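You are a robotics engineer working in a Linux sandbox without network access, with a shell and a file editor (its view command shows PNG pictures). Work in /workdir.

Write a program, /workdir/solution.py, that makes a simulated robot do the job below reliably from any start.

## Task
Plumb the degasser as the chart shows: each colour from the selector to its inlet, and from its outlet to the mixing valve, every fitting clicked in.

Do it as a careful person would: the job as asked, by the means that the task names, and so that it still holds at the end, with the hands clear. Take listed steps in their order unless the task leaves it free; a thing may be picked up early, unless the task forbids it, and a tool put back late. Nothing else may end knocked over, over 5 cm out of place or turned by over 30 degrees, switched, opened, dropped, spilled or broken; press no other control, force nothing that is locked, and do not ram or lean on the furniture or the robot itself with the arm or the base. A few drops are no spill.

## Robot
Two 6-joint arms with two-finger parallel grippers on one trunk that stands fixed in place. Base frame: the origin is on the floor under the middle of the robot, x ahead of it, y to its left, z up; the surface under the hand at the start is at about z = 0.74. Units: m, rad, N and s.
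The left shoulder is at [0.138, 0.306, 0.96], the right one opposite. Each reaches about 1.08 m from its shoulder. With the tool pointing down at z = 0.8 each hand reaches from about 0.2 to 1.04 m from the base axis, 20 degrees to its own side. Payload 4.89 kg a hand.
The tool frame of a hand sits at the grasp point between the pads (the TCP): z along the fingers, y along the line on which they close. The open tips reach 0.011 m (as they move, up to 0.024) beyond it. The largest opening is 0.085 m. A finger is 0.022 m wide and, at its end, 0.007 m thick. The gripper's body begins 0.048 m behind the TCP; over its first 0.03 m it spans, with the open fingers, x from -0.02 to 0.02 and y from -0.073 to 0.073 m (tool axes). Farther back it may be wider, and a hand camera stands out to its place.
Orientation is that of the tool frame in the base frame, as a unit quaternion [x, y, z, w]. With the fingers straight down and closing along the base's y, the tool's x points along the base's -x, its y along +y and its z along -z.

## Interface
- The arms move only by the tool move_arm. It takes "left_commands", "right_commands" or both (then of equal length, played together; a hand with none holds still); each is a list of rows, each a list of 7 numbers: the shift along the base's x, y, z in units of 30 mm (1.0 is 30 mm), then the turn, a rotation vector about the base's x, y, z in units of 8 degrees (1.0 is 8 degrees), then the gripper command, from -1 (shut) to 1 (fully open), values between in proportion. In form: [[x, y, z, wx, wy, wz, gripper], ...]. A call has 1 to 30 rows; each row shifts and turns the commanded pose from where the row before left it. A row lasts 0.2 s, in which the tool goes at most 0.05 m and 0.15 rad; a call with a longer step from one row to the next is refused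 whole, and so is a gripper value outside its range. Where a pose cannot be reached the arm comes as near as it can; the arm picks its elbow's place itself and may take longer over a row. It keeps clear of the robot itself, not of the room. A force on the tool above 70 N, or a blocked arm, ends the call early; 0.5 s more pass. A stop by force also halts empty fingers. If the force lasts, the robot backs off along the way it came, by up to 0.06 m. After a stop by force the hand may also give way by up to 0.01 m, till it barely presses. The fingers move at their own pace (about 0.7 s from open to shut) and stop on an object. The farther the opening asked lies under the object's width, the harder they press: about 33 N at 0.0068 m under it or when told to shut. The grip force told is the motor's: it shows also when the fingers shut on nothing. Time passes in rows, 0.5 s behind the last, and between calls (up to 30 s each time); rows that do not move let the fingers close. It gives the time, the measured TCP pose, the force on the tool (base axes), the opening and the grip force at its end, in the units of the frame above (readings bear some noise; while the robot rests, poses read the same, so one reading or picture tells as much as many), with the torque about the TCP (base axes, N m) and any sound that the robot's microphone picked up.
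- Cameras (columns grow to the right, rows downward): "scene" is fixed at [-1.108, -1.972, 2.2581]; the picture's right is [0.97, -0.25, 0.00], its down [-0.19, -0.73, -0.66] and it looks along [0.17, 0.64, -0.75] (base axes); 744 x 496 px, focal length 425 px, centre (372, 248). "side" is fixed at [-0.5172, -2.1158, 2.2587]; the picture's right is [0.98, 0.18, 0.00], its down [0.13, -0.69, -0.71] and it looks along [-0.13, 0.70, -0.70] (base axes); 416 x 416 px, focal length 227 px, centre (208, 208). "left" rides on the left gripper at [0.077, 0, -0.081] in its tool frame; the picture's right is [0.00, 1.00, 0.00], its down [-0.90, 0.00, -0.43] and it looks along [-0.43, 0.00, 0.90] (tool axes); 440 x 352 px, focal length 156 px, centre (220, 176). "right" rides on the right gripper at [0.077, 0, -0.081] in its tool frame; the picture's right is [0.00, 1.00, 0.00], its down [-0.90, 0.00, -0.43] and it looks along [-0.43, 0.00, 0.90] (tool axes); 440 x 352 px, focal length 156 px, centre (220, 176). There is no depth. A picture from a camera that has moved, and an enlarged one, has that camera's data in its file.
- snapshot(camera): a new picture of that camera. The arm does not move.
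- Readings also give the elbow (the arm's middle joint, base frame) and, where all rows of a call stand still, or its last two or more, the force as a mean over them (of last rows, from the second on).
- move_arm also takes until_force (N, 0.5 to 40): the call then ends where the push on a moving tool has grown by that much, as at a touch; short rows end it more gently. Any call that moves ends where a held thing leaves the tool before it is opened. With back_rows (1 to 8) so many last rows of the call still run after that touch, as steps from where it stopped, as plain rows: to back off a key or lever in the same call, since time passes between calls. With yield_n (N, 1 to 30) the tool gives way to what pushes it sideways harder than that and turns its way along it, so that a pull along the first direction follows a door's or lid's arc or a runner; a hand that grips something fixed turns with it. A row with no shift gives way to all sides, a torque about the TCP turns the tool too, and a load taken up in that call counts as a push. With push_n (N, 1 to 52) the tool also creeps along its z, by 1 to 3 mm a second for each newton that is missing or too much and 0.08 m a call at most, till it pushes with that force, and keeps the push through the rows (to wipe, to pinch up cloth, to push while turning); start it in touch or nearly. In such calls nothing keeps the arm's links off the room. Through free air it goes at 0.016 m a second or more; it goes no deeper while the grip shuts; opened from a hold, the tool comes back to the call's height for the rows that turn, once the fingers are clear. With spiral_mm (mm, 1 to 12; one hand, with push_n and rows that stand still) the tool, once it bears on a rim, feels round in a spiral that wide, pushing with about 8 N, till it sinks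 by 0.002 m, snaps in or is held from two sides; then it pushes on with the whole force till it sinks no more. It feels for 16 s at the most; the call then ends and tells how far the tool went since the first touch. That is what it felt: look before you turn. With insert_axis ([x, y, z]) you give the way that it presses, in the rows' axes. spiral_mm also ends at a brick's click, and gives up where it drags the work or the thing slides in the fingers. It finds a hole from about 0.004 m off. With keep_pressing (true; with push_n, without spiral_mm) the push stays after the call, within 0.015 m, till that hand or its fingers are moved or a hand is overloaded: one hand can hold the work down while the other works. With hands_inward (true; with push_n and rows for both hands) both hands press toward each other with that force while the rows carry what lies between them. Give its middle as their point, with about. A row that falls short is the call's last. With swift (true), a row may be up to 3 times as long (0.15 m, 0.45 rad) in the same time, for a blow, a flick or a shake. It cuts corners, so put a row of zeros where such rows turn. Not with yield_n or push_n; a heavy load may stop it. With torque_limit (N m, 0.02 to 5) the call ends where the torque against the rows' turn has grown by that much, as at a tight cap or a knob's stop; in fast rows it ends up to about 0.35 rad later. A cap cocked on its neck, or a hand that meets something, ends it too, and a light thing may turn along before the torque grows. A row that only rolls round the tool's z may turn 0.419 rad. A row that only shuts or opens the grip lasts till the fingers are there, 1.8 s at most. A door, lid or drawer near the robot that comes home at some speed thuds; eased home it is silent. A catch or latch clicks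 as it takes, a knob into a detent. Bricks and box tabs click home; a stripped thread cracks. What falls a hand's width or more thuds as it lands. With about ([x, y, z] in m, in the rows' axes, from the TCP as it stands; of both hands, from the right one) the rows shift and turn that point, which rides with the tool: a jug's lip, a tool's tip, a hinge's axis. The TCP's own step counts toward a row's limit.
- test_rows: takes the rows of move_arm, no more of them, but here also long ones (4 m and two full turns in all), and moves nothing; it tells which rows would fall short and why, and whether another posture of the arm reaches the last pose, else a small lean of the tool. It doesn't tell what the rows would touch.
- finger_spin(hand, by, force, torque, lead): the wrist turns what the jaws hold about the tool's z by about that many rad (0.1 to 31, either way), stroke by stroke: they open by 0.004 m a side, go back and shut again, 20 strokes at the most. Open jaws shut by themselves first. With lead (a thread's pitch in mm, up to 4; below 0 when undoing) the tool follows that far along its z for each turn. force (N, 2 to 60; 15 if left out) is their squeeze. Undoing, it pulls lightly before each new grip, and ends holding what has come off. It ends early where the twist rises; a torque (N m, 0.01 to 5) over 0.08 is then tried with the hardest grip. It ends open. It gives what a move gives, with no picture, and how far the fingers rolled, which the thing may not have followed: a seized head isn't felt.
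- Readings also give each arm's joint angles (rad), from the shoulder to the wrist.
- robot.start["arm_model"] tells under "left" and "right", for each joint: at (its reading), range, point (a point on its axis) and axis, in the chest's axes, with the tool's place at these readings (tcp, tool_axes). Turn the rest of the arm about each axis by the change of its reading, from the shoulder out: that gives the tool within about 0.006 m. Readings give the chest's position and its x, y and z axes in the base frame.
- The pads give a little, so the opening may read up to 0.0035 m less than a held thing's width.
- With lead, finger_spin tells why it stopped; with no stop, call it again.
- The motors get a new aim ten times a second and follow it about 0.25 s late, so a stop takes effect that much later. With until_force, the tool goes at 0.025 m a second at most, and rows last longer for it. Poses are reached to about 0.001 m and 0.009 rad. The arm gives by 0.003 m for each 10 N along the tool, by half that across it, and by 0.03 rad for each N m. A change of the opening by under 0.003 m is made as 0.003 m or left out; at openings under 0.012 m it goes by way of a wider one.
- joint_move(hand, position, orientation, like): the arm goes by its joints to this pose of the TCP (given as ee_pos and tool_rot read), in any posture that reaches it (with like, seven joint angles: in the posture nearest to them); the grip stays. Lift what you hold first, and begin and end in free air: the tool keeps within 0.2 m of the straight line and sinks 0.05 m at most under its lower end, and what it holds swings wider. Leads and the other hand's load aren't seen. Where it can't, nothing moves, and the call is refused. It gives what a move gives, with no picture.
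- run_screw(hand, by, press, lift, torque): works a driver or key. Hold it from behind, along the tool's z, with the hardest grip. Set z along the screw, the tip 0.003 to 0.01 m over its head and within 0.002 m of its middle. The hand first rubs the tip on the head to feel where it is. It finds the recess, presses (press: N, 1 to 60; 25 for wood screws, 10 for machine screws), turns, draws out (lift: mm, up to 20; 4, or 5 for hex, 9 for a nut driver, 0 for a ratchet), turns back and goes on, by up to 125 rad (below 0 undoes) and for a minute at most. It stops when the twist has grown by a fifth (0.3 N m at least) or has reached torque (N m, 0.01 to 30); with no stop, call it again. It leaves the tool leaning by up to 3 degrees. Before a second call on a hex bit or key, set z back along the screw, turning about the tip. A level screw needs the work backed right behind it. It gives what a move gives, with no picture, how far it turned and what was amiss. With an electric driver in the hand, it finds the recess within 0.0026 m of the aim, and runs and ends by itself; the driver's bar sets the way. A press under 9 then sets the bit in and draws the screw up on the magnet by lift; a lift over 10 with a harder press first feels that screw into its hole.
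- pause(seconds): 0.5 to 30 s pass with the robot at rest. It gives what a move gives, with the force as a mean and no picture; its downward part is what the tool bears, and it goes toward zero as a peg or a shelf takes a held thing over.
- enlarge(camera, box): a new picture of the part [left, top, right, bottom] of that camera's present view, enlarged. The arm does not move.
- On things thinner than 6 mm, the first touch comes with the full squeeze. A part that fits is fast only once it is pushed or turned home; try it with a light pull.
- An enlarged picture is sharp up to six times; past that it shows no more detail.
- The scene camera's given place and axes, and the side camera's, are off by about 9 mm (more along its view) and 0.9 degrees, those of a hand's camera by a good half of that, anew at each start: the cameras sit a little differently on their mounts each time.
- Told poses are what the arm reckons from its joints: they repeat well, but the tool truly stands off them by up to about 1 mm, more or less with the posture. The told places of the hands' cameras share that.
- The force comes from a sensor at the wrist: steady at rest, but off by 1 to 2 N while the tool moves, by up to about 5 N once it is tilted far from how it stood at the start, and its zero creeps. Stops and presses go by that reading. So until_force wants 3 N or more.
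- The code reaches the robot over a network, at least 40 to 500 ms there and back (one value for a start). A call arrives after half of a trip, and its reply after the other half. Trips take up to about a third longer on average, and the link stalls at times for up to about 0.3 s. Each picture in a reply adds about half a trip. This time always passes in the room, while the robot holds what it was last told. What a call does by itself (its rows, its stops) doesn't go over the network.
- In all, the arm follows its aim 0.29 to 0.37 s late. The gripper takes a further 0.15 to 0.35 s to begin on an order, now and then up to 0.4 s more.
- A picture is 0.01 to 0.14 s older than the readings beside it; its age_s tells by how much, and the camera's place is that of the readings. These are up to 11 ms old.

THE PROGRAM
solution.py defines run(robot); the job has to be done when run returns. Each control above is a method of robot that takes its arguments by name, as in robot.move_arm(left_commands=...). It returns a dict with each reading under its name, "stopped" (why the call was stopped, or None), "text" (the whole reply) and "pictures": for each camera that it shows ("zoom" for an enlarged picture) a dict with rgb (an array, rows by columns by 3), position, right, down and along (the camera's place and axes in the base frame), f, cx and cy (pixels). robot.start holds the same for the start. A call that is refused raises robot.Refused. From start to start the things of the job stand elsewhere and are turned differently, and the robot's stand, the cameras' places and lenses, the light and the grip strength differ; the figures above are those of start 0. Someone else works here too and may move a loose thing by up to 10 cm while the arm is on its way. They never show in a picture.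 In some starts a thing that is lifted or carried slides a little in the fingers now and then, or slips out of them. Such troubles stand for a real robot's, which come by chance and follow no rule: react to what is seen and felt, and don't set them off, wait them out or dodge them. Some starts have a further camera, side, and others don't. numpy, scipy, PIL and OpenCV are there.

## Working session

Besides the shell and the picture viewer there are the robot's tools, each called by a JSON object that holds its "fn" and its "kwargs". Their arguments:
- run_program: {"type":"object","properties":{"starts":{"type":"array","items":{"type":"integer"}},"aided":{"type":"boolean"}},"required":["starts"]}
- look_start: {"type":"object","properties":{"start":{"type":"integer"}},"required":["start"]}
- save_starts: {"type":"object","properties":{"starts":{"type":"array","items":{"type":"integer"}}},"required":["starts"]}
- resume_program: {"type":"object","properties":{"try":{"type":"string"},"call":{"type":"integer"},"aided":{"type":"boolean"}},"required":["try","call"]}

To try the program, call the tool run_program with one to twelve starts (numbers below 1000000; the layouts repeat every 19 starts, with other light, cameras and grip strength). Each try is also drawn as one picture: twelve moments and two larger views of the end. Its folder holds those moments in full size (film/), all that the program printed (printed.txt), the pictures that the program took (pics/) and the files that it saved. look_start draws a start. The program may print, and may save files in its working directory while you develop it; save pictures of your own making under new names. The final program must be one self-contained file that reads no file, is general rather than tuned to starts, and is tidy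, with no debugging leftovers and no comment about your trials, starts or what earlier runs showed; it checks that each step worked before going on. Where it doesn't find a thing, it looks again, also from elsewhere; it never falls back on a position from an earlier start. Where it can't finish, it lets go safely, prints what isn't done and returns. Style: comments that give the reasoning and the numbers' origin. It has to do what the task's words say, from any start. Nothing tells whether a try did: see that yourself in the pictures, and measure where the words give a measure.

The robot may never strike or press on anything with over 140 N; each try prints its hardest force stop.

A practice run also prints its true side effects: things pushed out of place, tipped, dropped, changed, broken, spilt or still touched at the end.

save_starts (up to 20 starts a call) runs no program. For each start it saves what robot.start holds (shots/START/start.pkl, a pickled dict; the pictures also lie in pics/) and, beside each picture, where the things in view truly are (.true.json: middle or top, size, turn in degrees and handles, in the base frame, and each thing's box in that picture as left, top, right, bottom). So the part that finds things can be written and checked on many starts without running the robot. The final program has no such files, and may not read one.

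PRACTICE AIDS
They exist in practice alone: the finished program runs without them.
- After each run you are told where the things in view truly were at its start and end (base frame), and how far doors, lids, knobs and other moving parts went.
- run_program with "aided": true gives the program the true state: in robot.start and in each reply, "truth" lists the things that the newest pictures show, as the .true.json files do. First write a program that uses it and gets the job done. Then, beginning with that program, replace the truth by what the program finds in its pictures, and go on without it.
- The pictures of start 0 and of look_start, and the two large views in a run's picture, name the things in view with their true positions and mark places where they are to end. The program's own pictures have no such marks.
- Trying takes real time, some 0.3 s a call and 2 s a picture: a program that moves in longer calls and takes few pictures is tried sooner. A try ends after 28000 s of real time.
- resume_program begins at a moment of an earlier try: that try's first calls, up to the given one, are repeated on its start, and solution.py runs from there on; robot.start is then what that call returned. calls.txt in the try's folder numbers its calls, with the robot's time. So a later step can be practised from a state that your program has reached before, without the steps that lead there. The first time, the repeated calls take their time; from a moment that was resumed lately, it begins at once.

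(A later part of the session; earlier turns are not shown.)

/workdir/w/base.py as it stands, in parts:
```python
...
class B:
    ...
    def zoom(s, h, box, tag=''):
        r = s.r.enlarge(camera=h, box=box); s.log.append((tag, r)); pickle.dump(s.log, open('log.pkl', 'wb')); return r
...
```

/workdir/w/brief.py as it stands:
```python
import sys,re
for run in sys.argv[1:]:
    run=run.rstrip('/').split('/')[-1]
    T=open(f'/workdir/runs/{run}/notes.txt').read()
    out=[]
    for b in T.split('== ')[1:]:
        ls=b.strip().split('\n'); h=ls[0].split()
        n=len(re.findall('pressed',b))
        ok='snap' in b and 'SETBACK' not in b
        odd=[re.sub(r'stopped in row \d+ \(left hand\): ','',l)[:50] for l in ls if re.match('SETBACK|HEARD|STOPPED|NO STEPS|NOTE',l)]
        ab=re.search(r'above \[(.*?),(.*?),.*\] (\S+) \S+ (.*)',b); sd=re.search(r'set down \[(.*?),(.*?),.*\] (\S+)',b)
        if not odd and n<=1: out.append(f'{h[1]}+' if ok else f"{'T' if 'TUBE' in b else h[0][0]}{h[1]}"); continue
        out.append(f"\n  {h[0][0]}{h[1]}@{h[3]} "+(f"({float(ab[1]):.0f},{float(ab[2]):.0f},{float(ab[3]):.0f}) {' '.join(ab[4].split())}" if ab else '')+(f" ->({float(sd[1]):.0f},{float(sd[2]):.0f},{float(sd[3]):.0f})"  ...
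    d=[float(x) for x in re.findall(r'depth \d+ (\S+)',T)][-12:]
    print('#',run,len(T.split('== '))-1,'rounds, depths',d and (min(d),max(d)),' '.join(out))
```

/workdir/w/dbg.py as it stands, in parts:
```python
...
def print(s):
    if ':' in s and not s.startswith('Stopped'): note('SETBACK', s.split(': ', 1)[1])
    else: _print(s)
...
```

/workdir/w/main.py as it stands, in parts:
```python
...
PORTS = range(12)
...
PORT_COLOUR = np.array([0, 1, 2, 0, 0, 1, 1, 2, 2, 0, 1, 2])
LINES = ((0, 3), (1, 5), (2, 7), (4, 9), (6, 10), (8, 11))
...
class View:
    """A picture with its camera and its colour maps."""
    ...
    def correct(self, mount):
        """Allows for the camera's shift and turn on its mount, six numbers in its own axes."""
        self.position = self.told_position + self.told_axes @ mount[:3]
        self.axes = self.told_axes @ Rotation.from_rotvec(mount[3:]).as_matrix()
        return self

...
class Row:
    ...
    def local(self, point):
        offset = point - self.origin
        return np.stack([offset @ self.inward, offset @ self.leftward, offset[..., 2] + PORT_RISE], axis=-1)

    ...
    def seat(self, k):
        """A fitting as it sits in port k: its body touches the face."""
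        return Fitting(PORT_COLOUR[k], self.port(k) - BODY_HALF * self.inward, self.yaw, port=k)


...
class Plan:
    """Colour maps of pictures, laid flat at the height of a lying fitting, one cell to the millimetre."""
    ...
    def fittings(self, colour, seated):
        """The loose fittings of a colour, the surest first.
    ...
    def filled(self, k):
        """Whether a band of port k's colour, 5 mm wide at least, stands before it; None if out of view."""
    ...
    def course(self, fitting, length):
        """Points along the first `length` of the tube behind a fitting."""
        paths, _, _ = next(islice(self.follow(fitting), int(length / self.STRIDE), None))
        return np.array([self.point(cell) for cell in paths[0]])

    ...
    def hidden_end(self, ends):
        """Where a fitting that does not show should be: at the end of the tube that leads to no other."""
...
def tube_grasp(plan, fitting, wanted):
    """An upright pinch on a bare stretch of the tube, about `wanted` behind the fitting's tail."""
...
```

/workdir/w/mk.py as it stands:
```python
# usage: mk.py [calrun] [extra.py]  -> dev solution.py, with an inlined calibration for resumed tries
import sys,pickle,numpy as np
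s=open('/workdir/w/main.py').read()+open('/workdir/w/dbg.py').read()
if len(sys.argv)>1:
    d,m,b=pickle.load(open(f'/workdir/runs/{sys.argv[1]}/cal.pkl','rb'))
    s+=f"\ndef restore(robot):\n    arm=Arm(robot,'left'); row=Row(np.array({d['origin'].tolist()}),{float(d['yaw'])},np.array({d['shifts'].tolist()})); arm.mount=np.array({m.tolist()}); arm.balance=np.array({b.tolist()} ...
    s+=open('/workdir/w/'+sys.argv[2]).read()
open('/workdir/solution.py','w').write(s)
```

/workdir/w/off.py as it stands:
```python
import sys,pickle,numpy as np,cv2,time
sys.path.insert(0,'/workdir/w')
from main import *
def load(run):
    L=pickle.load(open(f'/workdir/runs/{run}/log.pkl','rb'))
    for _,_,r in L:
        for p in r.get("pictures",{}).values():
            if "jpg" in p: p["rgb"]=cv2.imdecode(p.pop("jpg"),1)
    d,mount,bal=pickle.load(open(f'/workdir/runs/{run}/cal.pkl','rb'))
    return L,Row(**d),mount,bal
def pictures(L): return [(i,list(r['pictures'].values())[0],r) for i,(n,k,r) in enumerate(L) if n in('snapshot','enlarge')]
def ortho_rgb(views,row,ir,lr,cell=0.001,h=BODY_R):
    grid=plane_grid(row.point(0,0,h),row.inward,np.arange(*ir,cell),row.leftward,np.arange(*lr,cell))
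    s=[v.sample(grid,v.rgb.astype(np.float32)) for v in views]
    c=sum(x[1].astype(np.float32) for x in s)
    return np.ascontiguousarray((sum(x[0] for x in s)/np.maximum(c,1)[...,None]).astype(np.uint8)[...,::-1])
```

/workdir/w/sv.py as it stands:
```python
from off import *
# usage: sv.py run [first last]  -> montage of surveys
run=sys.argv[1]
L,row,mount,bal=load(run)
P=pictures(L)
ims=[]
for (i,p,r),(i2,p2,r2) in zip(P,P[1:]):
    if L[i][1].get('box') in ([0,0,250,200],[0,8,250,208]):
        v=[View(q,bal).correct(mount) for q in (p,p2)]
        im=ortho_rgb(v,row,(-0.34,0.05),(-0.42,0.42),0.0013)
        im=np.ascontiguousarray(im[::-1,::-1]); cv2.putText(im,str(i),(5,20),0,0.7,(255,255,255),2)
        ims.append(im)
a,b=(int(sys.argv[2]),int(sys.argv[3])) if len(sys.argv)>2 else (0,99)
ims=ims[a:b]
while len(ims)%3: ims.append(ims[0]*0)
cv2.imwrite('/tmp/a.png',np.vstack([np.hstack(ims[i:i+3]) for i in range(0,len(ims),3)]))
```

View /tmp/a.png

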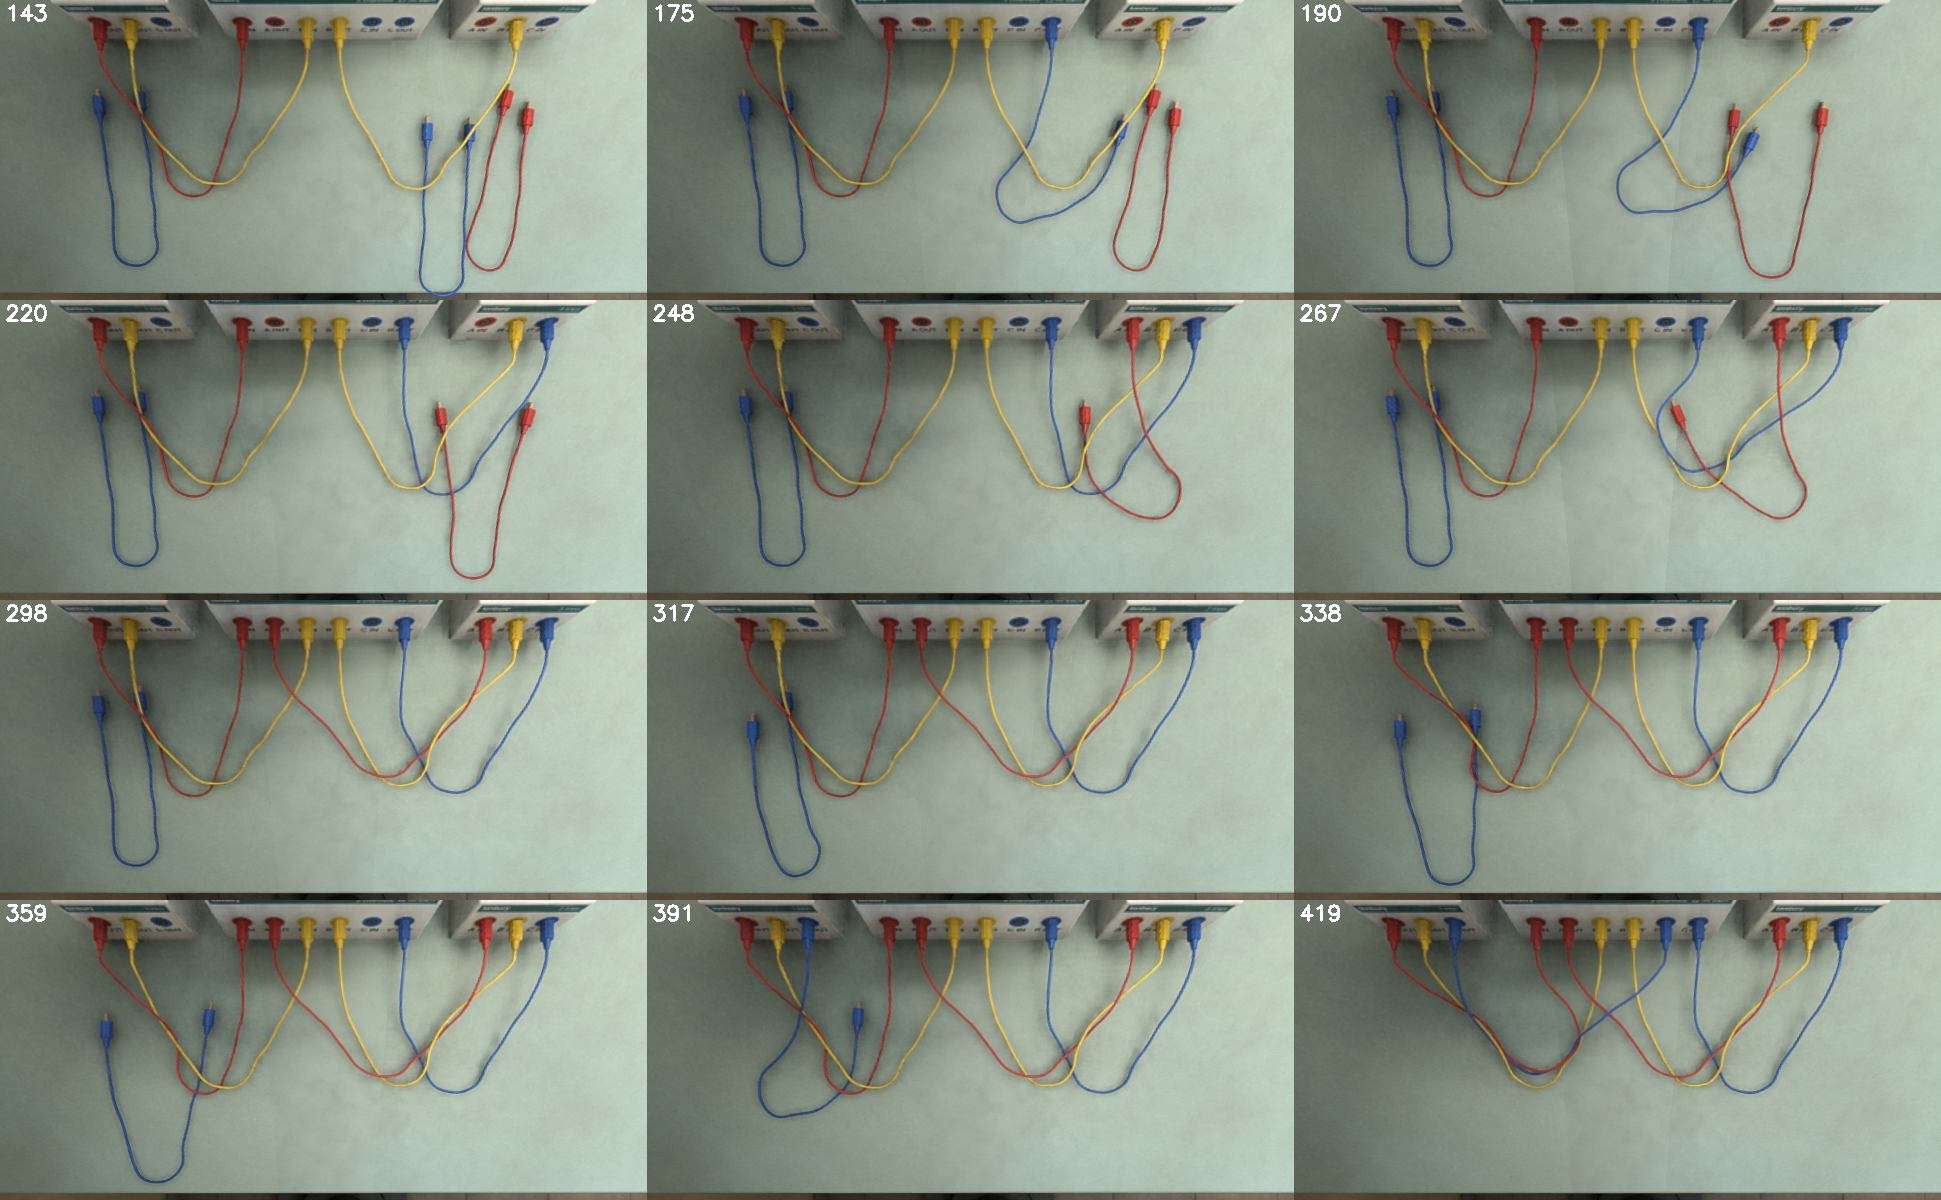

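```bash
cd /workdir/w; cat > d12.py <<'E'
from off import *
import glob
from multiprocessing import Pool
class A: pass
def one(run):
    L,row,mount,bal=load(run); P=pictures(L); out=[]
    for (i,p,r),(i2,p2,r2) in list(zip(P,P[1:])):
        if L[i][1].get('box')==[0,0,250,200]:
            plan=Plan([View(q,bal).correct(mount) for q in (p,p2)],row,(-0.40,-0.003),(-0.5,0.5))
            seated={k for k in PORTS if plan.filled(k)}
            if len(seated)<7: continue
            for c in range(3):
                lines=[l for l in LINES if PORT_COLOUR[l[0]]==c and not seated.issuperset(l)]
                if not lines: continue
                ends=[row.seat(k) for l in lines for k in l if k in seated]
                loose=plan.fittings(c,seated)[:2*len(lines)-len(ends)]
                if not loose: continue
                g=plan.hidden_end(ends+loose[:-1]) if ends+loose[:-1] else None
                if g is None: continue
                # where would the pinch be, and how far from the true tube near the true end?
                true=plan.course(loose[-1],0.15)
                try:
                    gr=tube_grasp(plan,g,0.045); d=np.linalg.norm((true-gr.position)[:,:2],axis=1).min()
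                except Setback: d=9
                out.append((len(ends),round(np.linalg.norm(g.centre-loose[-1].centre)*1000),round(d*1000)))
    return out
if __name__=='__main__':
    runs=[d.split('/')[-1] for d in sorted(glob.glob('/workdir/runs/018_*'))]
    R=np.array(sum(Pool(6).map(one,runs),[]))
    for s in (0,1):
        r=R[(R[:,0]>0)==s]; print(s,len(r),'guess err',np.percentile(r[:,1],[25,50,75,90]),'pinch on the tube',np.mean(r[:,2]<7).round(2))
E
nproc; time python3 d12.py
```

```text
2
0 105 guess err [3.  4.  6.  8.6] pinch on the tube 0.99
1 64 guess err [ 5.  17.5 21.  23. ] pinch on the tube 0.91
real	1m39.294s
user	2m55.304s
sys	0m8.140s
```

```bash
cd /workdir/w; python3 mk.py
```

```text
(no output)
```

{"fn": "run_program", "kwargs": {"starts": [38,39,40,43,46,47,48,49,50,52,55,44], "aided": true}}

```text
start 38: the program ran to its end; ended at 855 s after 518 calls; force stops 0; side effects: none; picture: runs/021_start38/film.png
truly, at the start (base frame, m): red tube middle [0.396, 0.298, 0.743]; red fitting middle [0.506, 0.358, 0.747], turned 106.0 degrees; red fitting middle [0.521, 0.307, 0.747], turned 106.0 degrees; yellow tube middle [0.356, 0.162, 0.744]; yellow fitting middle [0.457, 0.236, 0.747], turned 109.0 degrees; yellow fitting middle [0.48, 0.187, 0.747], turned 115.0 degrees; blue tube middle [0.367, 0.476, 0.743]; blue fitting middle [0.492, 0.482, 0.747], turned 80.0 degrees; blue fitting middle [0.483, 0.429, 0.747], turned 80.0 degrees; red tube middle [0.364, -0.163, 0.743]; red fitting middle [0.458, -0.08, 0.747], turned 119.0 degrees; red fitting middle [0.484, -0.128, 0.747], turned 119.0 degrees; yellow tube middle [0.382, 0.141, 0.743]; yellow fitting middle [0.508, 0.137, 0.747], turned 74.0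 degrees; yellow fitting middle [0.493, 0.086, 0.747], turned 79.0 degrees; blue tube middle [0.392, 0.031, 0.743]
truly, at the end (base frame, m): red tube middle [0.448, 0.346, 0.762]; red fitting middle [0.561, 0.432, 0.788], turned 90.0 degrees; red fitting middle [0.562, 0.265, 0.788], turned 90.0 degrees; yellow tube middle [0.453, 0.29, 0.763]; yellow fitting middle [0.562, 0.396, 0.788], turned 90.0 degrees; yellow fitting middle [0.562, 0.189, 0.788], turned 90.0 degrees; blue tube middle [0.458, 0.235, 0.765]; blue fitting middle [0.562, 0.36, 0.788], turned 90.0 degrees; blue fitting middle [0.562, 0.113, 0.788], turned 90.0 degrees; red tube middle [0.458, 0.104, 0.765]; red fitting middle [0.561, 0.227, 0.788], turned 90.0 degrees; red fitting middle [0.562, -0.02, 0.788], turned 90.0 degrees; yellow tube middle [0.453, 0.039, 0.763]; yellow fitting middle [0.562, 0.151, 0.788], turned 90.0 degrees; yellow fitting middle [0.562, -0.056, 0.788], turned 90.0 degrees; blue tube middle [0.451, 0.008, 0.762]
All twelve fittings are clicked in.

start 39: the program ran to its end; ended at 1088 s after 607 calls; force stops 0; side effects: none; picture: runs/021_start39/film.png
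truly, at the start (base frame, m): red tube middle [0.347, 0.197, 0.743]; red fitting middle [0.459, 0.253, 0.747], turned 104.0 degrees; red fitting middle [0.472, 0.2, 0.747], turned 104.0 degrees; yellow tube middle [0.298, 0.143, 0.744]; yellow fitting middle [0.424, 0.16, 0.747], turned 84.0 degrees; yellow fitting middle [0.417, 0.106, 0.747], turned 83.0 degrees; blue tube middle [0.275, 0.247, 0.743]; blue fitting middle [0.396, 0.278, 0.747], turned 92.0 degrees; blue fitting middle [0.398, 0.224, 0.747], turned 89.0 degrees; red tube middle [0.351, -0.228, 0.743]; red fitting middle [0.46, -0.166, 0.747], turned 107.0 degrees; red fitting middle [0.476, -0.217, 0.747], turned 107.0 degrees; yellow tube middle [0.327, -0.015, 0.743]; yellow fitting middle [0.434, 0.051, 0.747], turned 109.0 degrees; yellow fitting middle [0.452, 0.0, 0.747], turned 109.0 degrees; blue tube middle [0.34, -0.123, 0.743]
truly, at the end (base frame, m): red tube middle [0.399, 0.251, 0.761]; red fitting middle [0.512, 0.332, 0.788], turned 90.0 degrees; red fitting middle [0.512, 0.165, 0.788], turned 90.0 degrees; yellow tube middle [0.402, 0.183, 0.763]; yellow fitting middle [0.511, 0.295, 0.788], turned 93.0 degrees; yellow fitting middle [0.51, 0.089, 0.788], turned 89.0 degrees; blue tube middle [0.408, 0.137, 0.766]; blue fitting middle [0.512, 0.26, 0.788], turned 90.0 degrees; blue fitting middle [0.512, 0.013, 0.788], turned 90.0 degrees; red tube middle [0.408, 0.003, 0.764]; red fitting middle [0.512, 0.127, 0.788], turned 90.0 degrees; red fitting middle [0.512, -0.12, 0.787], turned 91.0 degrees; yellow tube middle [0.403, -0.052, 0.762]; yellow fitting middle [0.512, 0.051, 0.788], turned 90.0 degrees; yellow fitting middle [0.512, -0.156, 0.788], turned 90.0 degrees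; blue tube middle [0.401, -0.114, 0.763]
All twelve fittings are clicked in.

start 40: the program ran to its end; ended at 938 s after 557 calls; force stops 0; side effects: none; picture: runs/021_start40/film.png
truly, at the start (base frame, m): red tube middle [0.394, 0.164, 0.743]; red fitting middle [0.518, 0.177, 0.747], turned 84.0 degrees; red fitting middle [0.512, 0.124, 0.747], turned 84.0 degrees; yellow tube middle [0.499, 0.134, 0.743]; yellow fitting middle [0.617, 0.179, 0.747], turned 98.0 degrees; yellow fitting middle [0.625, 0.126, 0.747], turned 98.0 degrees; blue tube middle [0.394, 0.312, 0.743]; blue fitting middle [0.517, 0.338, 0.747], turned 90.0 degrees; blue fitting middle [0.517, 0.284, 0.747], turned 90.0 degrees; red tube middle [0.42, -0.206, 0.743]; red fitting middle [0.539, -0.176, 0.747], turned 97.0 degrees; red fitting middle [0.545, -0.222, 0.747], turned 99.0 degrees; yellow tube middle [0.432, -0.003, 0.743]; yellow fitting middle [0.545, 0.051, 0.747], turned 103.0 degrees; yellow fitting middle [0.557, -0.002, 0.747], turned 103.0 degrees; blue tube middle [0.504, -0.169, 0.743]
truly, at the end (base frame, m): red tube middle [0.55, 0.239, 0.762]; red fitting middle [0.662, 0.332, 0.788], turned 91.0 degrees; red fitting middle [0.662, 0.165, 0.788], turned 90.0 degrees; yellow tube middle [0.554, 0.205, 0.762]; yellow fitting middle [0.661, 0.296, 0.788], turned 90.0 degrees; yellow fitting middle [0.662, 0.089, 0.788], turned 90.0 degrees; blue tube middle [0.558, 0.135, 0.764]; blue fitting middle [0.661, 0.26, 0.788], turned 90.0 degrees; blue fitting middle [0.661, 0.013, 0.788], turned 90.0 degrees; red tube middle [0.558, -0.003, 0.765]; red fitting middle [0.662, 0.127, 0.788], turned 90.0 degrees; red fitting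 middle [0.661, -0.12, 0.788], turned 90.0 degrees; yellow tube middle [0.557, -0.037, 0.763]; yellow fitting middle [0.662, 0.051, 0.788], turned 90.0 degrees; yellow fitting middle [0.661, -0.155, 0.788], turned 88.0 degrees; blue tube middle [0.549, -0.102, 0.759]
All twelve fittings are clicked in.

start 43: the program ran to its end; ended at 821 s after 462 calls; force stops 0; side effects: none; picture: runs/021_start43/film.png
truly, at the start (base frame, m): red tube middle [0.365, 0.239, 0.743]; red fitting middle [0.49, 0.247, 0.747], turned 81.0 degrees; red fitting middle [0.482, 0.194, 0.747], turned 81.0 degrees; yellow tube middle [0.361, 0.128, 0.743]; yellow fitting middle [0.482, 0.159, 0.747], turned 92.0 degrees; yellow fitting middle [0.484, 0.105, 0.747], turned 92.0 degrees; blue tube middle [0.414, 0.41, 0.743]; blue fitting middle [0.537, 0.385, 0.747], turned 66.0 degrees; blue fitting middle [0.515, 0.335, 0.747], turned 66.0 degrees; red tube middle [0.37, -0.156, 0.743]; red fitting middle [0.495, -0.169, 0.747], turned 71.0 degrees; red fitting middle [0.478, -0.221, 0.747], turned 71.0 degrees; yellow tube middle [0.353, 0.031, 0.743]; yellow fitting middle [0.479, 0.059, 0.747], turned 96.0 degrees; yellow fitting middle [0.471, 0.004, 0.747], turned 90.0 degrees; blue tube middle [0.367, -0.05, 0.743]
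truly, at the end (base frame, m): red tube middle [0.455, 0.232, 0.761]; red fitting middle [0.562, 0.332, 0.788], turned 91.0 degrees; red fitting middle [0.562, 0.165, 0.788], turned 90.0 degrees; yellow tube middle [0.457, 0.187, 0.763]; yellow fitting middle [0.562, 0.296, 0.788], turned 90.0 degrees; yellow fitting middle [0.562, 0.089, 0.788], turned 90.0 degrees; blue tube middle [0.459, 0.146, 0.765]; blue fitting middle [0.562, 0.26, 0.788], turned 90.0 degrees; blue fitting middle [0.562, 0.013, 0.788], turned 90.0 degrees; red tube middle [0.458, 0.002, 0.764]; red fitting middle [0.562, 0.127, 0.787], turned 90.0 degrees; red fitting middle [0.562, -0.12, 0.788], turned 90.0 degrees; yellow tube middle [0.452, -0.051, 0.762]; yellow fitting middle [0.561, 0.051, 0.788], turned 90.0 degrees; yellow fitting middle [0.562, -0.156, 0.787], turned 90.0 degrees; blue tube middle [0.448, -0.107, 0.762]
All twelve fittings are clicked in.

start 46: the program ran to its end; ended at 1025 s after 619 calls; force stops 0; side effects: none; picture: runs/021_start46/film.png
truly, at the start (base frame, m): red tube middle [0.549, 0.191, 0.744]; red fitting middle [0.661, 0.244, 0.747], turned 105.0 degrees; red fitting middle [0.677, 0.19, 0.747], turned 99.0 degrees; yellow tube middle [0.559, 0.179, 0.743]; yellow fitting middle [0.675, 0.133, 0.747], turned 57.0 degrees; yellow fitting middle [0.647, 0.089, 0.747], turned 60.0 degrees; blue tube middle [0.53, 0.402, 0.743]; blue fitting middle [0.655, 0.391, 0.747], turned 73.0 degrees; blue fitting middle [0.638, 0.339, 0.747], turned 73.0 degrees; red tube middle [0.492, -0.228, 0.743]; red fitting middle [0.61, -0.185, 0.747], turned 98.0 degrees; red fitting middle [0.617, -0.238, 0.747], turned 98.0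 degrees; yellow tube middle [0.527, -0.038, 0.744]; yellow fitting middle [0.626, 0.037, 0.747], turned 109.0 degrees; yellow fitting middle [0.65, -0.012, 0.747], turned 111.0 degrees; blue tube middle [0.543, -0.068, 0.744]
truly, at the end (base frame, m): red tube middle [0.622, 0.256, 0.762]; red fitting middle [0.711, 0.332, 0.788], turned 90.0 degrees; red fitting middle [0.71, 0.166, 0.788], turned 88.0 degrees; yellow tube middle [0.605, 0.183, 0.762]; yellow fitting middle [0.711, 0.296, 0.788], turned 91.0 degrees; yellow fitting middle [0.712, 0.089, 0.788], turned 90.0 degrees; blue tube middle [0.61, 0.148, 0.765]; blue fitting middle [0.712, 0.26, 0.788], turned 90.0 degrees; blue fitting middle [0.712, 0.013, 0.788], turned 91.0 degrees; red tube middle [0.608, 0.002, 0.764]; red fitting middle [0.711, 0.127, 0.788], turned 90.0 degrees; red fitting middle [0.712, -0.12, 0.788], turned 90.0 degrees; yellow tube middle [0.602, -0.051, 0.764]; yellow fitting middle [0.711, 0.051, 0.788], turned 90.0 degrees; yellow fitting middle [0.712, -0.156, 0.788], turned 89.0 degrees; blue tube middle [0.598, -0.108, 0.762]
All twelve fittings are clicked in.

start 47: the program ran to its end; ended at 971 s after 502 calls; force stops 0; side effects: none; picture: runs/021_start47/film.png
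truly, at the start (base frame, m): red tube middle [0.436, 0.217, 0.744]; red fitting middle [0.532, 0.3, 0.747], turned 118.0 degrees; red fitting middle [0.556, 0.252, 0.747], turned 118.0 degrees; yellow tube middle [0.508, 0.19, 0.743]; yellow fitting middle [0.633, 0.195, 0.747], turned 80.0 degrees; yellow fitting middle [0.624, 0.142, 0.747], turned 80.0 degrees; blue tube middle [0.477, 0.409, 0.743]; blue fitting middle [0.599, 0.44, 0.747], turned 92.0 degrees; blue fitting middle [0.6, 0.386, 0.747], turned 92.0 degrees; red tube middle [0.465, -0.175, 0.743]; red fitting middle [0.578, -0.12, 0.747], turned 104.0 degrees; red fitting middle [0.591, -0.172, 0.747], turned 104.0 degrees; yellow tube middle [0.454, 0.057, 0.743]; yellow fitting middle [0.571, 0.102, 0.747], turned 98.0 degrees; yellow fitting middle [0.579, 0.048, 0.747], turned 98.0 degrees; blue tube middle [0.422, -0.015, 0.743]
truly, at the end (base frame, m): red tube middle [0.548, 0.295, 0.762]; red fitting middle [0.661, 0.382, 0.788], turned 90.0 degrees; red fitting middle [0.661, 0.215, 0.788], turned 90.0 degrees; yellow tube middle [0.553, 0.242, 0.763]; yellow fitting middle [0.662, 0.346, 0.788], turned 90.0 degrees; yellow fitting middle [0.662, 0.139, 0.788], turned 90.0 degrees; blue tube middle [0.558, 0.186, 0.765]; blue fitting middle [0.662, 0.31, 0.788], turned 90.0 degrees; blue fitting middle [0.661, 0.063, 0.788], turned 90.0 degrees; red tube middle [0.558, 0.054, 0.765]; red fitting middle [0.662, 0.177, 0.788], turned 90.0 degrees; red fitting middle [0.662, -0.07, 0.788], turned 90.0 degrees; yellow tube middle [0.553, -0.011, 0.763]; yellow fitting middle [0.662, 0.101, 0.788], turned 90.0 degrees; yellow fitting middle [0.662, -0.106, 0.788], turned 90.0 degrees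; blue tube middle [0.551, -0.042, 0.762]
All twelve fittings are clicked in.

start 48: the program ran to its end; ended at 872 s after 495 calls; force stops 0; side effects: none; picture: runs/021_start48/film.png
truly, at the start (base frame, m): red tube middle [0.453, 0.257, 0.743]; red fitting middle [0.579, 0.25, 0.747], turned 81.0 degrees; red fitting middle [0.564, 0.199, 0.747], turned 75.0 degrees; yellow tube middle [0.492, 0.125, 0.743]; yellow fitting middle [0.617, 0.135, 0.747], turned 82.0 degrees; yellow fitting middle [0.61, 0.082, 0.747], turned 82.0 degrees; blue tube middle [0.482, 0.3, 0.743]; blue fitting middle [0.593, 0.358, 0.747], turned 106.0 degrees; blue fitting middle [0.607, 0.306, 0.747], turned 104.0 degrees; red tube middle [0.466, -0.181, 0.743]; red fitting middle [0.591, -0.184, 0.747], turned 76.0 degrees; red fitting middle [0.579, -0.236, 0.747], turned 76.0 degrees; yellow tube middle [0.513, 0.005, 0.743]; yellow fitting middle [0.636, 0.029, 0.747], turned 89.0 degrees; yellow fitting middle [0.635, -0.025, 0.747], turned 89.0 degrees; blue tube middle [0.395, -0.034, 0.743]
truly, at the end (base frame, m): red tube middle [0.548, 0.248, 0.762]; red fitting middle [0.662, 0.332, 0.788], turned 90.0 degrees; red fitting middle [0.661, 0.165, 0.788], turned 90.0 degrees; yellow tube middle [0.553, 0.183, 0.763]; yellow fitting middle [0.661, 0.296, 0.788], turned 91.0 degrees; yellow fitting middle [0.661, 0.089, 0.788], turned 90.0 degrees; blue tube middle [0.561, 0.145, 0.768]; blue fitting middle [0.661, 0.26, 0.788], turned 90.0 degrees; blue fitting middle [0.661, 0.013, 0.788], turned 90.0 degrees; red tube middle [0.558, 0.005, 0.766]; red fitting middle [0.662, 0.127, 0.788], turned 90.0 degrees; red fitting middle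 [0.662, -0.12, 0.788], turned 90.0 degrees; yellow tube middle [0.554, -0.064, 0.762]; yellow fitting middle [0.662, 0.051, 0.788], turned 90.0 degrees; yellow fitting middle [0.662, -0.156, 0.788], turned 90.0 degrees; blue tube middle [0.55, -0.097, 0.763]
All twelve fittings are clicked in.

start 49: the program ran to its end; ended at 890 s after 488 calls; force stops 0; side effects: none; picture: runs/021_start49/film.png
truly, at the start (base frame, m): red tube middle [0.378, 0.22, 0.745]; red fitting middle [0.467, 0.305, 0.747], turned 115.0 degrees; red fitting middle [0.498, 0.261, 0.747], turned 120.0 degrees; yellow tube middle [0.405, 0.191, 0.743]; yellow fitting middle [0.531, 0.197, 0.747], turned 80.0 degrees; yellow fitting middle [0.52, 0.143, 0.747], turned 83.0 degrees; blue tube middle [0.372, 0.41, 0.743]; blue fitting middle [0.496, 0.429, 0.747], turned 87.0 degrees; blue fitting middle [0.493, 0.375, 0.747], turned 87.0 degrees; red tube middle [0.323, -0.128, 0.744]; red fitting middle [0.449, -0.12, 0.747], turned 83.0 degrees; red fitting middle [0.439, -0.174, 0.747], turned 83.0 degrees; yellow tube middle [0.37, 0.057, 0.743]; yellow fitting middle [0.49, 0.096, 0.747], turned 96.0 degrees; yellow fitting middle [0.495, 0.042, 0.747], turned 96.0 degrees; blue tube middle [0.383, -0.113, 0.743]
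truly, at the end (base frame, m): red tube middle [0.449, 0.291, 0.763]; red fitting middle [0.561, 0.382, 0.788], turned 90.0 degrees; red fitting middle [0.562, 0.215, 0.788], turned 90.0 degrees; yellow tube middle [0.455, 0.257, 0.763]; yellow fitting middle [0.561, 0.346, 0.788], turned 90.0 degrees; yellow fitting middle [0.562, 0.139, 0.788], turned 90.0 degrees; blue tube middle [0.458, 0.186, 0.765]; blue fitting middle [0.562, 0.31, 0.788], turned 90.0 degrees; blue fitting middle [0.562, 0.063, 0.788], turned 90.0 degrees; red tube middle [0.459, 0.054, 0.765]; red fitting middle [0.562, 0.177, 0.788], turned 90.0 degrees; red fitting middle [0.562, -0.07, 0.788], turned 90.0 degrees; yellow tube middle [0.453, -0.001, 0.763]; yellow fitting middle [0.562, 0.101, 0.788], turned 90.0 degrees; yellow fitting middle [0.562, -0.106, 0.788], turned 90.0 degrees; blue tube middle [0.449, -0.056, 0.761]
All twelve fittings are clicked in.

start 50: the program ran to its end; ended at 794 s after 448 calls; force stops 0; side effects: none; picture: runs/021_start50/film.png
truly, at the start (base frame, m): red tube middle [0.509, 0.239, 0.743]; red fitting middle [0.631, 0.266, 0.747], turned 91.0 degrees; red fitting middle [0.631, 0.211, 0.747], turned 87.0 degrees; yellow tube middle [0.491, 0.181, 0.743]; yellow fitting middle [0.615, 0.159, 0.747], turned 72.0 degrees; yellow fitting middle [0.595, 0.109, 0.747], turned 68.0 degrees; blue tube middle [0.509, 0.399, 0.743]; blue fitting middle [0.632, 0.375, 0.747], turned 66.0 degrees; blue fitting middle [0.611, 0.325, 0.747], turned 66.0 degrees; red tube middle [0.465, -0.175, 0.743]; red fitting middle [0.59, -0.16, 0.747], turned 84.0 degrees; red fitting middle [0.585, -0.214, 0.747], turned 84.0 degrees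; yellow tube middle [0.554, 0.059, 0.743]; yellow fitting middle [0.668, 0.111, 0.747], turned 102.0 degrees; yellow fitting middle [0.679, 0.058, 0.747], turned 102.0 degrees; blue tube middle [0.56, -0.114, 0.743]
truly, at the end (base frame, m): red tube middle [0.598, 0.246, 0.763]; red fitting middle [0.711, 0.332, 0.788], turned 90.0 degrees; red fitting middle [0.712, 0.165, 0.788], turned 90.0 degrees; yellow tube middle [0.603, 0.194, 0.761]; yellow fitting middle [0.711, 0.296, 0.788], turned 90.0 degrees; yellow fitting middle [0.712, 0.089, 0.788], turned 90.0 degrees; blue tube middle [0.608, 0.136, 0.765]; blue fitting middle [0.711, 0.26, 0.788], turned 89.0 degrees; blue fitting middle [0.711, 0.013, 0.788], turned 90.0 degrees; red tube middle [0.608, 0.004, 0.764]; red fitting middle [0.711, 0.127, 0.788], turned 90.0 degrees; red fitting middle [0.712, -0.12, 0.788], turned 90.0 degrees; yellow tube middle [0.603, -0.052, 0.763]; yellow fitting middle [0.711, 0.051, 0.788], turned 90.0 degrees; yellow fitting middle [0.712, -0.156, 0.788], turned 90.0 degrees; blue tube middle [0.598, -0.106, 0.762]
All twelve fittings are clicked in.

start 52: the program ran to its end; ended at 1044 s after 475 calls; force stops 0; side effects: none; picture: runs/021_start52/film.png
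truly, at the start (base frame, m): red tube middle [0.309, 0.241, 0.743]; red fitting middle [0.428, 0.28, 0.747], turned 96.0 degrees; red fitting middle [0.434, 0.227, 0.747], turned 96.0 degrees; yellow tube middle [0.411, 0.212, 0.743]; yellow fitting middle [0.532, 0.247, 0.747], turned 93.0 degrees; yellow fitting middle [0.535, 0.193, 0.747], turned 93.0 degrees; blue tube middle [0.372, 0.382, 0.743]; blue fitting middle [0.495, 0.406, 0.747], turned 89.0 degrees; blue fitting middle [0.494, 0.352, 0.747], turned 89.0 degrees; red tube middle [0.351, -0.201, 0.743]; red fitting middle [0.443, -0.116, 0.747], turned 121.0 degrees; red fitting middle [0.47, -0.163, 0.747], turned 121.0 degrees; yellow tube middle [0.371, 0.029, 0.744]; yellow fitting middle [0.47, 0.111, 0.747], turned 120.0 degrees; yellow fitting middle [0.489, 0.063, 0.747], turned 121.0 degrees; blue tube middle [0.41, 0.047, 0.743]
truly, at the end (base frame, m): red tube middle [0.448, 0.295, 0.763]; red fitting middle [0.562, 0.382, 0.788], turned 91.0 degrees; red fitting middle [0.562, 0.215, 0.788], turned 90.0 degrees; yellow tube middle [0.453, 0.242, 0.762]; yellow fitting middle [0.562, 0.346, 0.789], turned 91.0 degrees; yellow fitting middle [0.562, 0.139, 0.788], turned 90.0 degrees; blue tube middle [0.458, 0.185, 0.765]; blue fitting middle [0.562, 0.31, 0.788], turned 90.0 degrees; blue fitting middle [0.561, 0.063, 0.788], turned 90.0 degrees; red tube middle [0.458, 0.054, 0.765]; red fitting middle [0.562, 0.177, 0.788], turned 90.0 degrees; red fitting middle [0.562, -0.07, 0.788], turned 90.0 degrees; yellow tube middle [0.453, -0.011, 0.763]; yellow fitting middle [0.561, 0.101, 0.788], turned 90.0 degrees; yellow fitting middle [0.562, -0.106, 0.788], turned 90.0 degrees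; blue tube middle [0.452, -0.042, 0.762]
All twelve fittings are clicked in.

start 55: the program ran to its end; ended at 870 s after 522 calls; force stops 0; side effects: none; picture: runs/021_start55/film.png
truly, at the start (base frame, m): red tube middle [0.442, 0.144, 0.743]; red fitting middle [0.528, 0.235, 0.747], turned 120.0 degrees; red fitting middle [0.558, 0.189, 0.747], turned 123.0 degrees; yellow tube middle [0.407, 0.131, 0.744]; yellow fitting middle [0.533, 0.138, 0.747], turned 87.0 degrees; yellow fitting middle [0.523, 0.089, 0.747], turned 81.0 degrees; blue tube middle [0.453, 0.333, 0.743]; blue fitting middle [0.563, 0.394, 0.747], turned 107.0 degrees; blue fitting middle [0.578, 0.343, 0.747], turned 107.0 degrees; red tube middle [0.453, -0.147, 0.743]; red fitting middle [0.576, -0.162, 0.747], turned 75.0 degrees; red fitting middle [0.56, -0.212, 0.747], turned 72.0 degrees; yellow tube middle [0.403, 0.006, 0.743]; yellow fitting middle [0.522, 0.046, 0.747], turned 96.0 degrees; yellow fitting middle [0.527, -0.007, 0.747], turned 96.0 degrees; blue tube middle [0.427, -0.1, 0.743]
truly, at the end (base frame, m): red tube middle [0.505, 0.23, 0.757]; red fitting middle [0.612, 0.332, 0.788], turned 90.0 degrees; red fitting middle [0.611, 0.165, 0.787], turned 90.0 degrees; yellow tube middle [0.504, 0.202, 0.761]; yellow fitting middle [0.612, 0.296, 0.788], turned 90.0 degrees; yellow fitting middle [0.611, 0.089, 0.788], turned 90.0 degrees; blue tube middle [0.508, 0.135, 0.766]; blue fitting middle [0.612, 0.26, 0.788], turned 90.0 degrees; blue fitting middle [0.612, 0.013, 0.788], turned 90.0 degrees; red tube middle [0.51, -0.004, 0.765]; red fitting middle [0.612, 0.127, 0.788], turned 90.0 degrees; red fitting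 middle [0.612, -0.12, 0.788], turned 90.0 degrees; yellow tube middle [0.513, -0.031, 0.761]; yellow fitting middle [0.612, 0.051, 0.788], turned 90.0 degrees; yellow fitting middle [0.612, -0.156, 0.788], turned 89.0 degrees; blue tube middle [0.498, -0.106, 0.762]
All twelve fittings are clicked in.

start 44: the program ran to its end; ended at 1005 s after 609 calls; force stops 0; side effects: none; picture: runs/021_start44/film.png
truly, at the start (base frame, m): red tube middle [0.529, 0.238, 0.743]; red fitting middle [0.652, 0.266, 0.747], turned 91.0 degrees; red fitting middle [0.652, 0.212, 0.747], turned 91.0 degrees; yellow tube middle [0.507, 0.121, 0.743]; yellow fitting middle [0.623, 0.169, 0.747], turned 100.0 degrees; yellow fitting middle [0.633, 0.115, 0.747], turned 100.0 degrees; blue tube middle [0.485, 0.339, 0.743]; blue fitting middle [0.605, 0.377, 0.747], turned 95.0 degrees; blue fitting middle [0.61, 0.323, 0.747], turned 95.0 degrees; red tube middle [0.532, -0.189, 0.743]; red fitting middle [0.655, -0.173, 0.747], turned 88.0 degrees; red fitting middle [0.653, -0.228, 0.747], turned 83.0 degrees; yellow tube middle [0.533, 0.037, 0.743]; yellow fitting middle [0.654, 0.069, 0.747], turned 92.0 degrees; yellow fitting middle [0.656, 0.015, 0.747], turned 92.0 degrees; blue tube middle [0.489, -0.13, 0.743]
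truly, at the end (base frame, m): red tube middle [0.598, 0.247, 0.763]; red fitting middle [0.712, 0.332, 0.788], turned 90.0 degrees; red fitting middle [0.711, 0.165, 0.788], turned 90.0 degrees; yellow tube middle [0.603, 0.192, 0.762]; yellow fitting middle [0.712, 0.296, 0.788], turned 90.0 degrees; yellow fitting middle [0.712, 0.089, 0.788], turned 90.0 degrees; blue tube middle [0.608, 0.136, 0.765]; blue fitting middle [0.712, 0.26, 0.788], turned 90.0 degrees; blue fitting middle [0.711, 0.013, 0.788], turned 90.0 degrees; red tube middle [0.619, -0.02, 0.773]; red fitting middle [0.712, 0.127, 0.788], turned 90.0 degrees; red fitting middle [0.712, -0.12, 0.788], turned 90.0 degrees; yellow tube middle [0.61, -0.03, 0.761]; yellow fitting middle [0.711, 0.051, 0.788], turned 90.0 degrees; yellow fitting middle [0.712, -0.156, 0.788], turned 90.0 degrees; blue tube middle [0.626, -0.072, 0.767]
All twelve fittings are clicked in.
```

```bash
cd /workdir/w; python3 brief.py ../runs/021_*; cat > fin.py <<'E'
# montage of the last four close-ups (the final inspection) of each run, from pics/
import sys,glob,cv2,numpy as np
rows=[]
for d in sys.argv[1:]:
    f=sorted(glob.glob(d.rstrip('/')+'/pics/*zoom.png'),key=lambda x:int(x.split('/')[-1].split('_')[0]))[-4:]
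    im=np.hstack([cv2.resize(cv2.imread(x),(440,352))[70:250][::-1,::-1] for x in f]); im=np.ascontiguousarray(cv2.resize(im,None,fx=0.55,fy=0.55,interpolation=cv2.INTER_AREA))
    cv2.putText(im,d.rstrip('/').split('start')[1],(2,95),0,0.5,(255,255,255),2); rows.append(im)
while len(rows)%2: rows.append(rows[0]*0)
cv2.imwrite('/tmp/a.png',np.vstack([np.hstack([rows[i],rows[i][:,:8]*0,rows[i+1]]) for i in range(0,len(rows),2)]))
E
python3 fin.py ../runs/021_*
```

```text
# 021_start38 19 rounds, depths (21.0, 22.5) 5+ 6+ 10+ 8+ a7 0+ 1+ 3+ a4 a4 a4 a4 11+ a9 4+ 9+ a2 7+ 2+
# 021_start39 23 rounds, depths (21.0, 23.0) 5+ 6+ 0+ a2 1+ a2 3+ a10 8+ a4 a11 p10 10+ a4 a9 11+ p7 2+ 4+ 9+ 
  p7@527 (-108,93,-21) crowded HIGH SETBACK the held thing left the tool; the commande | p7 7+
# 021_start40 22 rounds, depths (21.0, 22.0) 6+ 1+ 8+ a3 5+ a4 a11 p10 10+ a4 11+ a7 
  p0@296 (-136,105,2) crowded lean8 SETBACK something lies under a finger | T0 0+ p3 3+ 7+ 2+ 9+ p4 4+
# 021_start43 16 rounds, depths (21.0, 22.5) 5+ 8+ 6+ a7 1+ 3+ 0+ a4 11+ 10+ p4 4+ 9+ a2 7+ 2+
# 021_start44 22 rounds, depths (21.0, 22.5) a6 5+ a7 0+ 1+ 3+ a10 6+ 8+ a4 11+ 10+ 7+ 2+ 
  a9@412 (-81,-298,-24) crowded lean8 SETBACK something lies under a finger | T9 
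  a9@445 (-81,-298,-25) crowded lean8 SETBACK something lies under a finger | 
  a9@463 (-81,-298,-25) TUBE ->(-105,-310,-25) NO STEPS [0, 1, 2, 3, 5, 6, 7, 8, 10, 11]; NO STEPS [0, 1, 2, 3, 5, 6, 7, 8, 10, 11] | 
  p4@488 (-92,-277,-44) crowded lean8 SETBACK the fitting is no longer where it was; NO STEPS [0, 1, 2, 3, 5, 6, 7, 8, 10, 11]; NO STEPS [0, 1, 2, 3, 5, 6, 7, 8, 10, 11]; NO STEPS [0, 1, 2, 3, 5, 6, 7, 8, 10, 11]; NO STEPS [0, 1, 2, 3, 5, 6, 7, 8, 10, 11]; NO STEPS [0, 1, 2, 3, 5, 6, 7, 8, 10, 11]; NOTE guess | T4 4+ 9+
# 021_start46 24 rounds, depths (21.5, 23.0) 5+ 6+ p1 3+ 
  p1@129 (-63,74,-19) crowded lean30 SETBACK the fingers shut on nothing | a4 11+ 10+ 8+ T1 a7 a7 0+ p1 
  p1@353 (-104,117,-30) crowded HIGH ->(-105,172,-26) SETBACK the force on the tool changed by as much a | p1 1+ 4+ 9+ a2 
  p7@499 (-148,248,-16) crowded lean8 ->(-192,248,-15) HEARD pop 513; NOTE inspect [0] | 0+ 7+ 2+
# 021_start47 18 rounds, depths (21.5, 22.5) 5+ 6+ 10+ 8+ a7 0+ 1+ 3+ a4 a4 p11 11+ a9 4+ 9+ a2 7+ 2+
# 021_start48 18 rounds, depths (21.0, 22.5) 5+ 10+ a8 6+ a7 0+ a7 1+ 3+ a4 11+ 8+ a2 7+ 2+ a9 4+ 9+
# 021_start49 18 rounds, depths (21.5, 22.5) 5+ 6+ a7 0+ T1 3+ 1+ a4 11+ 10+ 8+ 
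  p4@305 (-128,-272,-20) crowded lean8 SETBACK something lies under a finger | T4 4+ 9+ a2 7+ 2+
# 021_start50 15 rounds, depths (21.5, 23.0) 8+ a7 0+ 1+ 3+ a4 11+ 10+ 6+ 5+ 4+ 9+ a2 7+ 2+
# 021_start52 17 rounds, depths (21.0, 22.0) 5+ 6+ 8+ p10 10+ a7 a0 a4 11+ 1+ 3+ 0+ 4+ 9+ a2 7+ 2+
# 021_start55 18 rounds, depths (21.5, 22.5) 5+ 6+ 3+ p1 1+ a7 0+ a4 10+ 8+ a4 a9 11+ 4+ 9+ a2 7+ 2+
```

View /tmp/a.png

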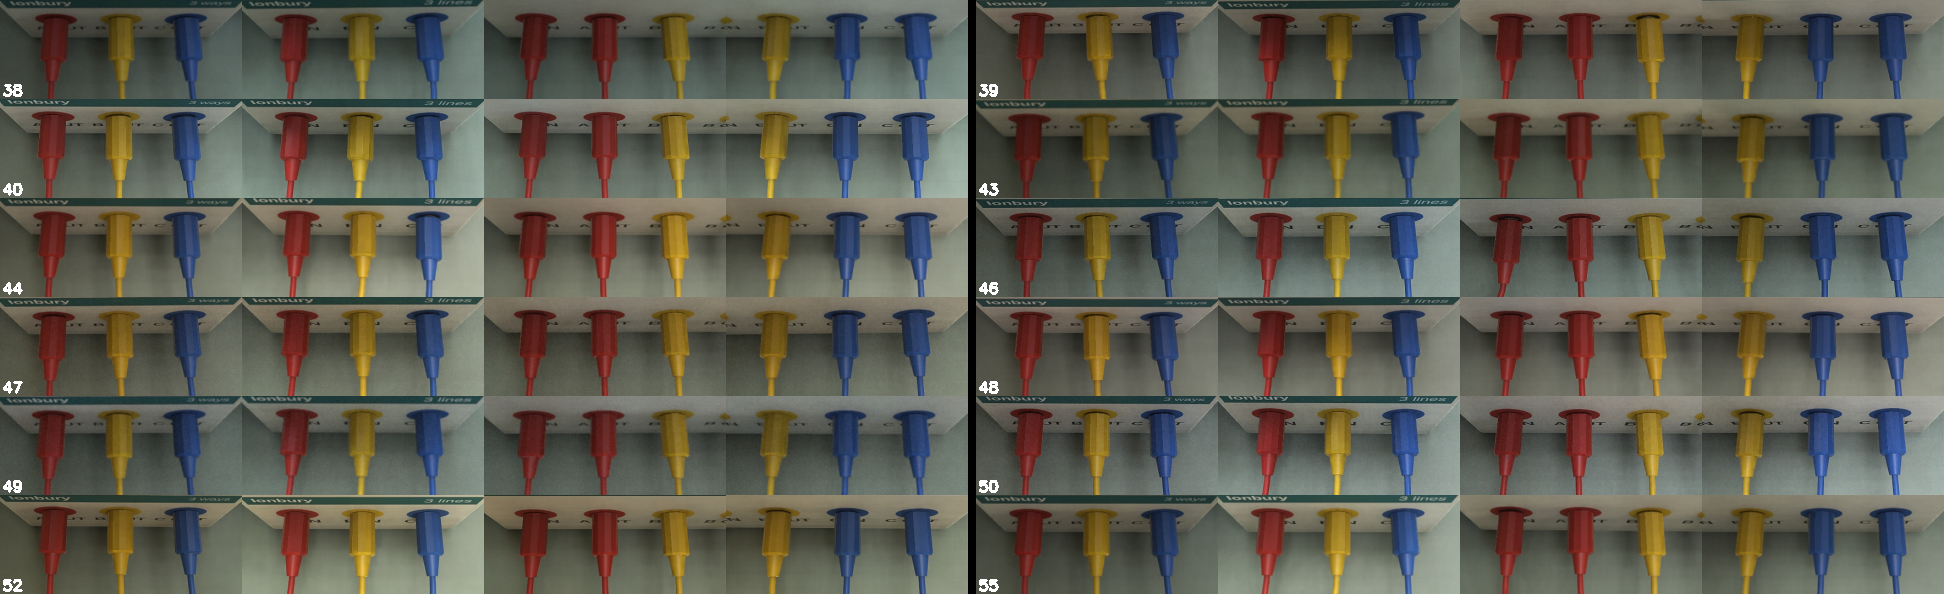

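```bash
cd /workdir/w; python3 sv.py 021_start44 13 19; cp /tmp/a.png /tmp/b.png; python3 sv.py 021_start44 19 28;  python3 -c "
import cv2,numpy as np
a=cv2.imread('/tmp/b.png'); b=cv2.imread('/tmp/a.png')
t=lambda im,i: im[(i//3)*300:(i//3+1)*300,(i%3)*647+300:(i%3+1)*647]
ims=[t(a,i) for i in range(6)]+[t(b,i) for i in (0,1,2,3,7,8)]
cv2.imwrite('/tmp/a.png',np.vstack([np.hstack(ims[i:i+6]) for i in (0,6)]))"
python3 - <<'E'
from off import *
L,row,mount,bal=load('021_start46')
for i in range(503,519):
    n,k,r=L[i]
    if n=='move_arm': print(i,np.round(row.local(np.array(r['left_ee_pos']))*1000),r['left_grip_width'],r['left_ft_force'],r.get('heard'),(r['stopped'] or '')[:50],[np.round(row.local(np.array(t['centre']))*1000).tolist() for t in r['truth'] if t['name']=='red fitting'][:1])
E
```

```text
503 [-146.  235.   89.] 0.0 [0.2, 0.3, 0.8] None  [[-12.0, 263.0, 48.0]]
504 [-152.  249.   42.] 0.0 [0.4, 0.6, 0.8] None  [[-12.0, 263.0, 48.0]]
505 [-152.  249.   42.] 0.0209 [0.3, 0.4, 1.0] None  [[-12.0, 263.0, 48.0]]
506 [-152.  249.   40.] 0.0209 [0.2, 0.4, 0.9] None  [[-12.0, 263.0, 48.0]]
507 [-151.  249.   29.] 0.0209 [0.0, 0.7, 2.0] None  [[-12.0, 263.0, 48.0]]
508 [-151.  249.   29.] 0.0137 [0.5, 0.9, 1.4] None  [[-12.0, 263.0, 48.0]]
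509 [-172.  249.   37.] 0.0137 [2.0, 0.2, 1.1] None stopped in row 9 (left hand): the force on the too [[-13.0, 263.0, 46.0]]
510 [-171.  249.   30.] 0.0137 [3.7, 0.2, 2.5] None  [[-13.0, 263.0, 46.0]]
511 [-172.  248.   29.] 0.0346 [3.0, 0.4, 2.0] None  [[-13.0, 263.0, 46.0]]
512 [-178.  251.   81.] 0.0346 [6.1, 0.2, 0.3] None  [[-13.0, 263.0, 48.0]]
513 [-190.  253.  159.] 0.0334 [0.5, 1.2, 0.5] pop  [[-199.0, 333.0, 7.0]]
514 [-113.   -0.  340.] 0.0209 [0.3, 0.6, 0.1] None  [[-198.0, 333.0, 7.0]]
517 [ 26. 226. 159.] 0.0209 [0.4, 0.8, 0.6] None  [[-198.0, 333.0, 7.0]]
```

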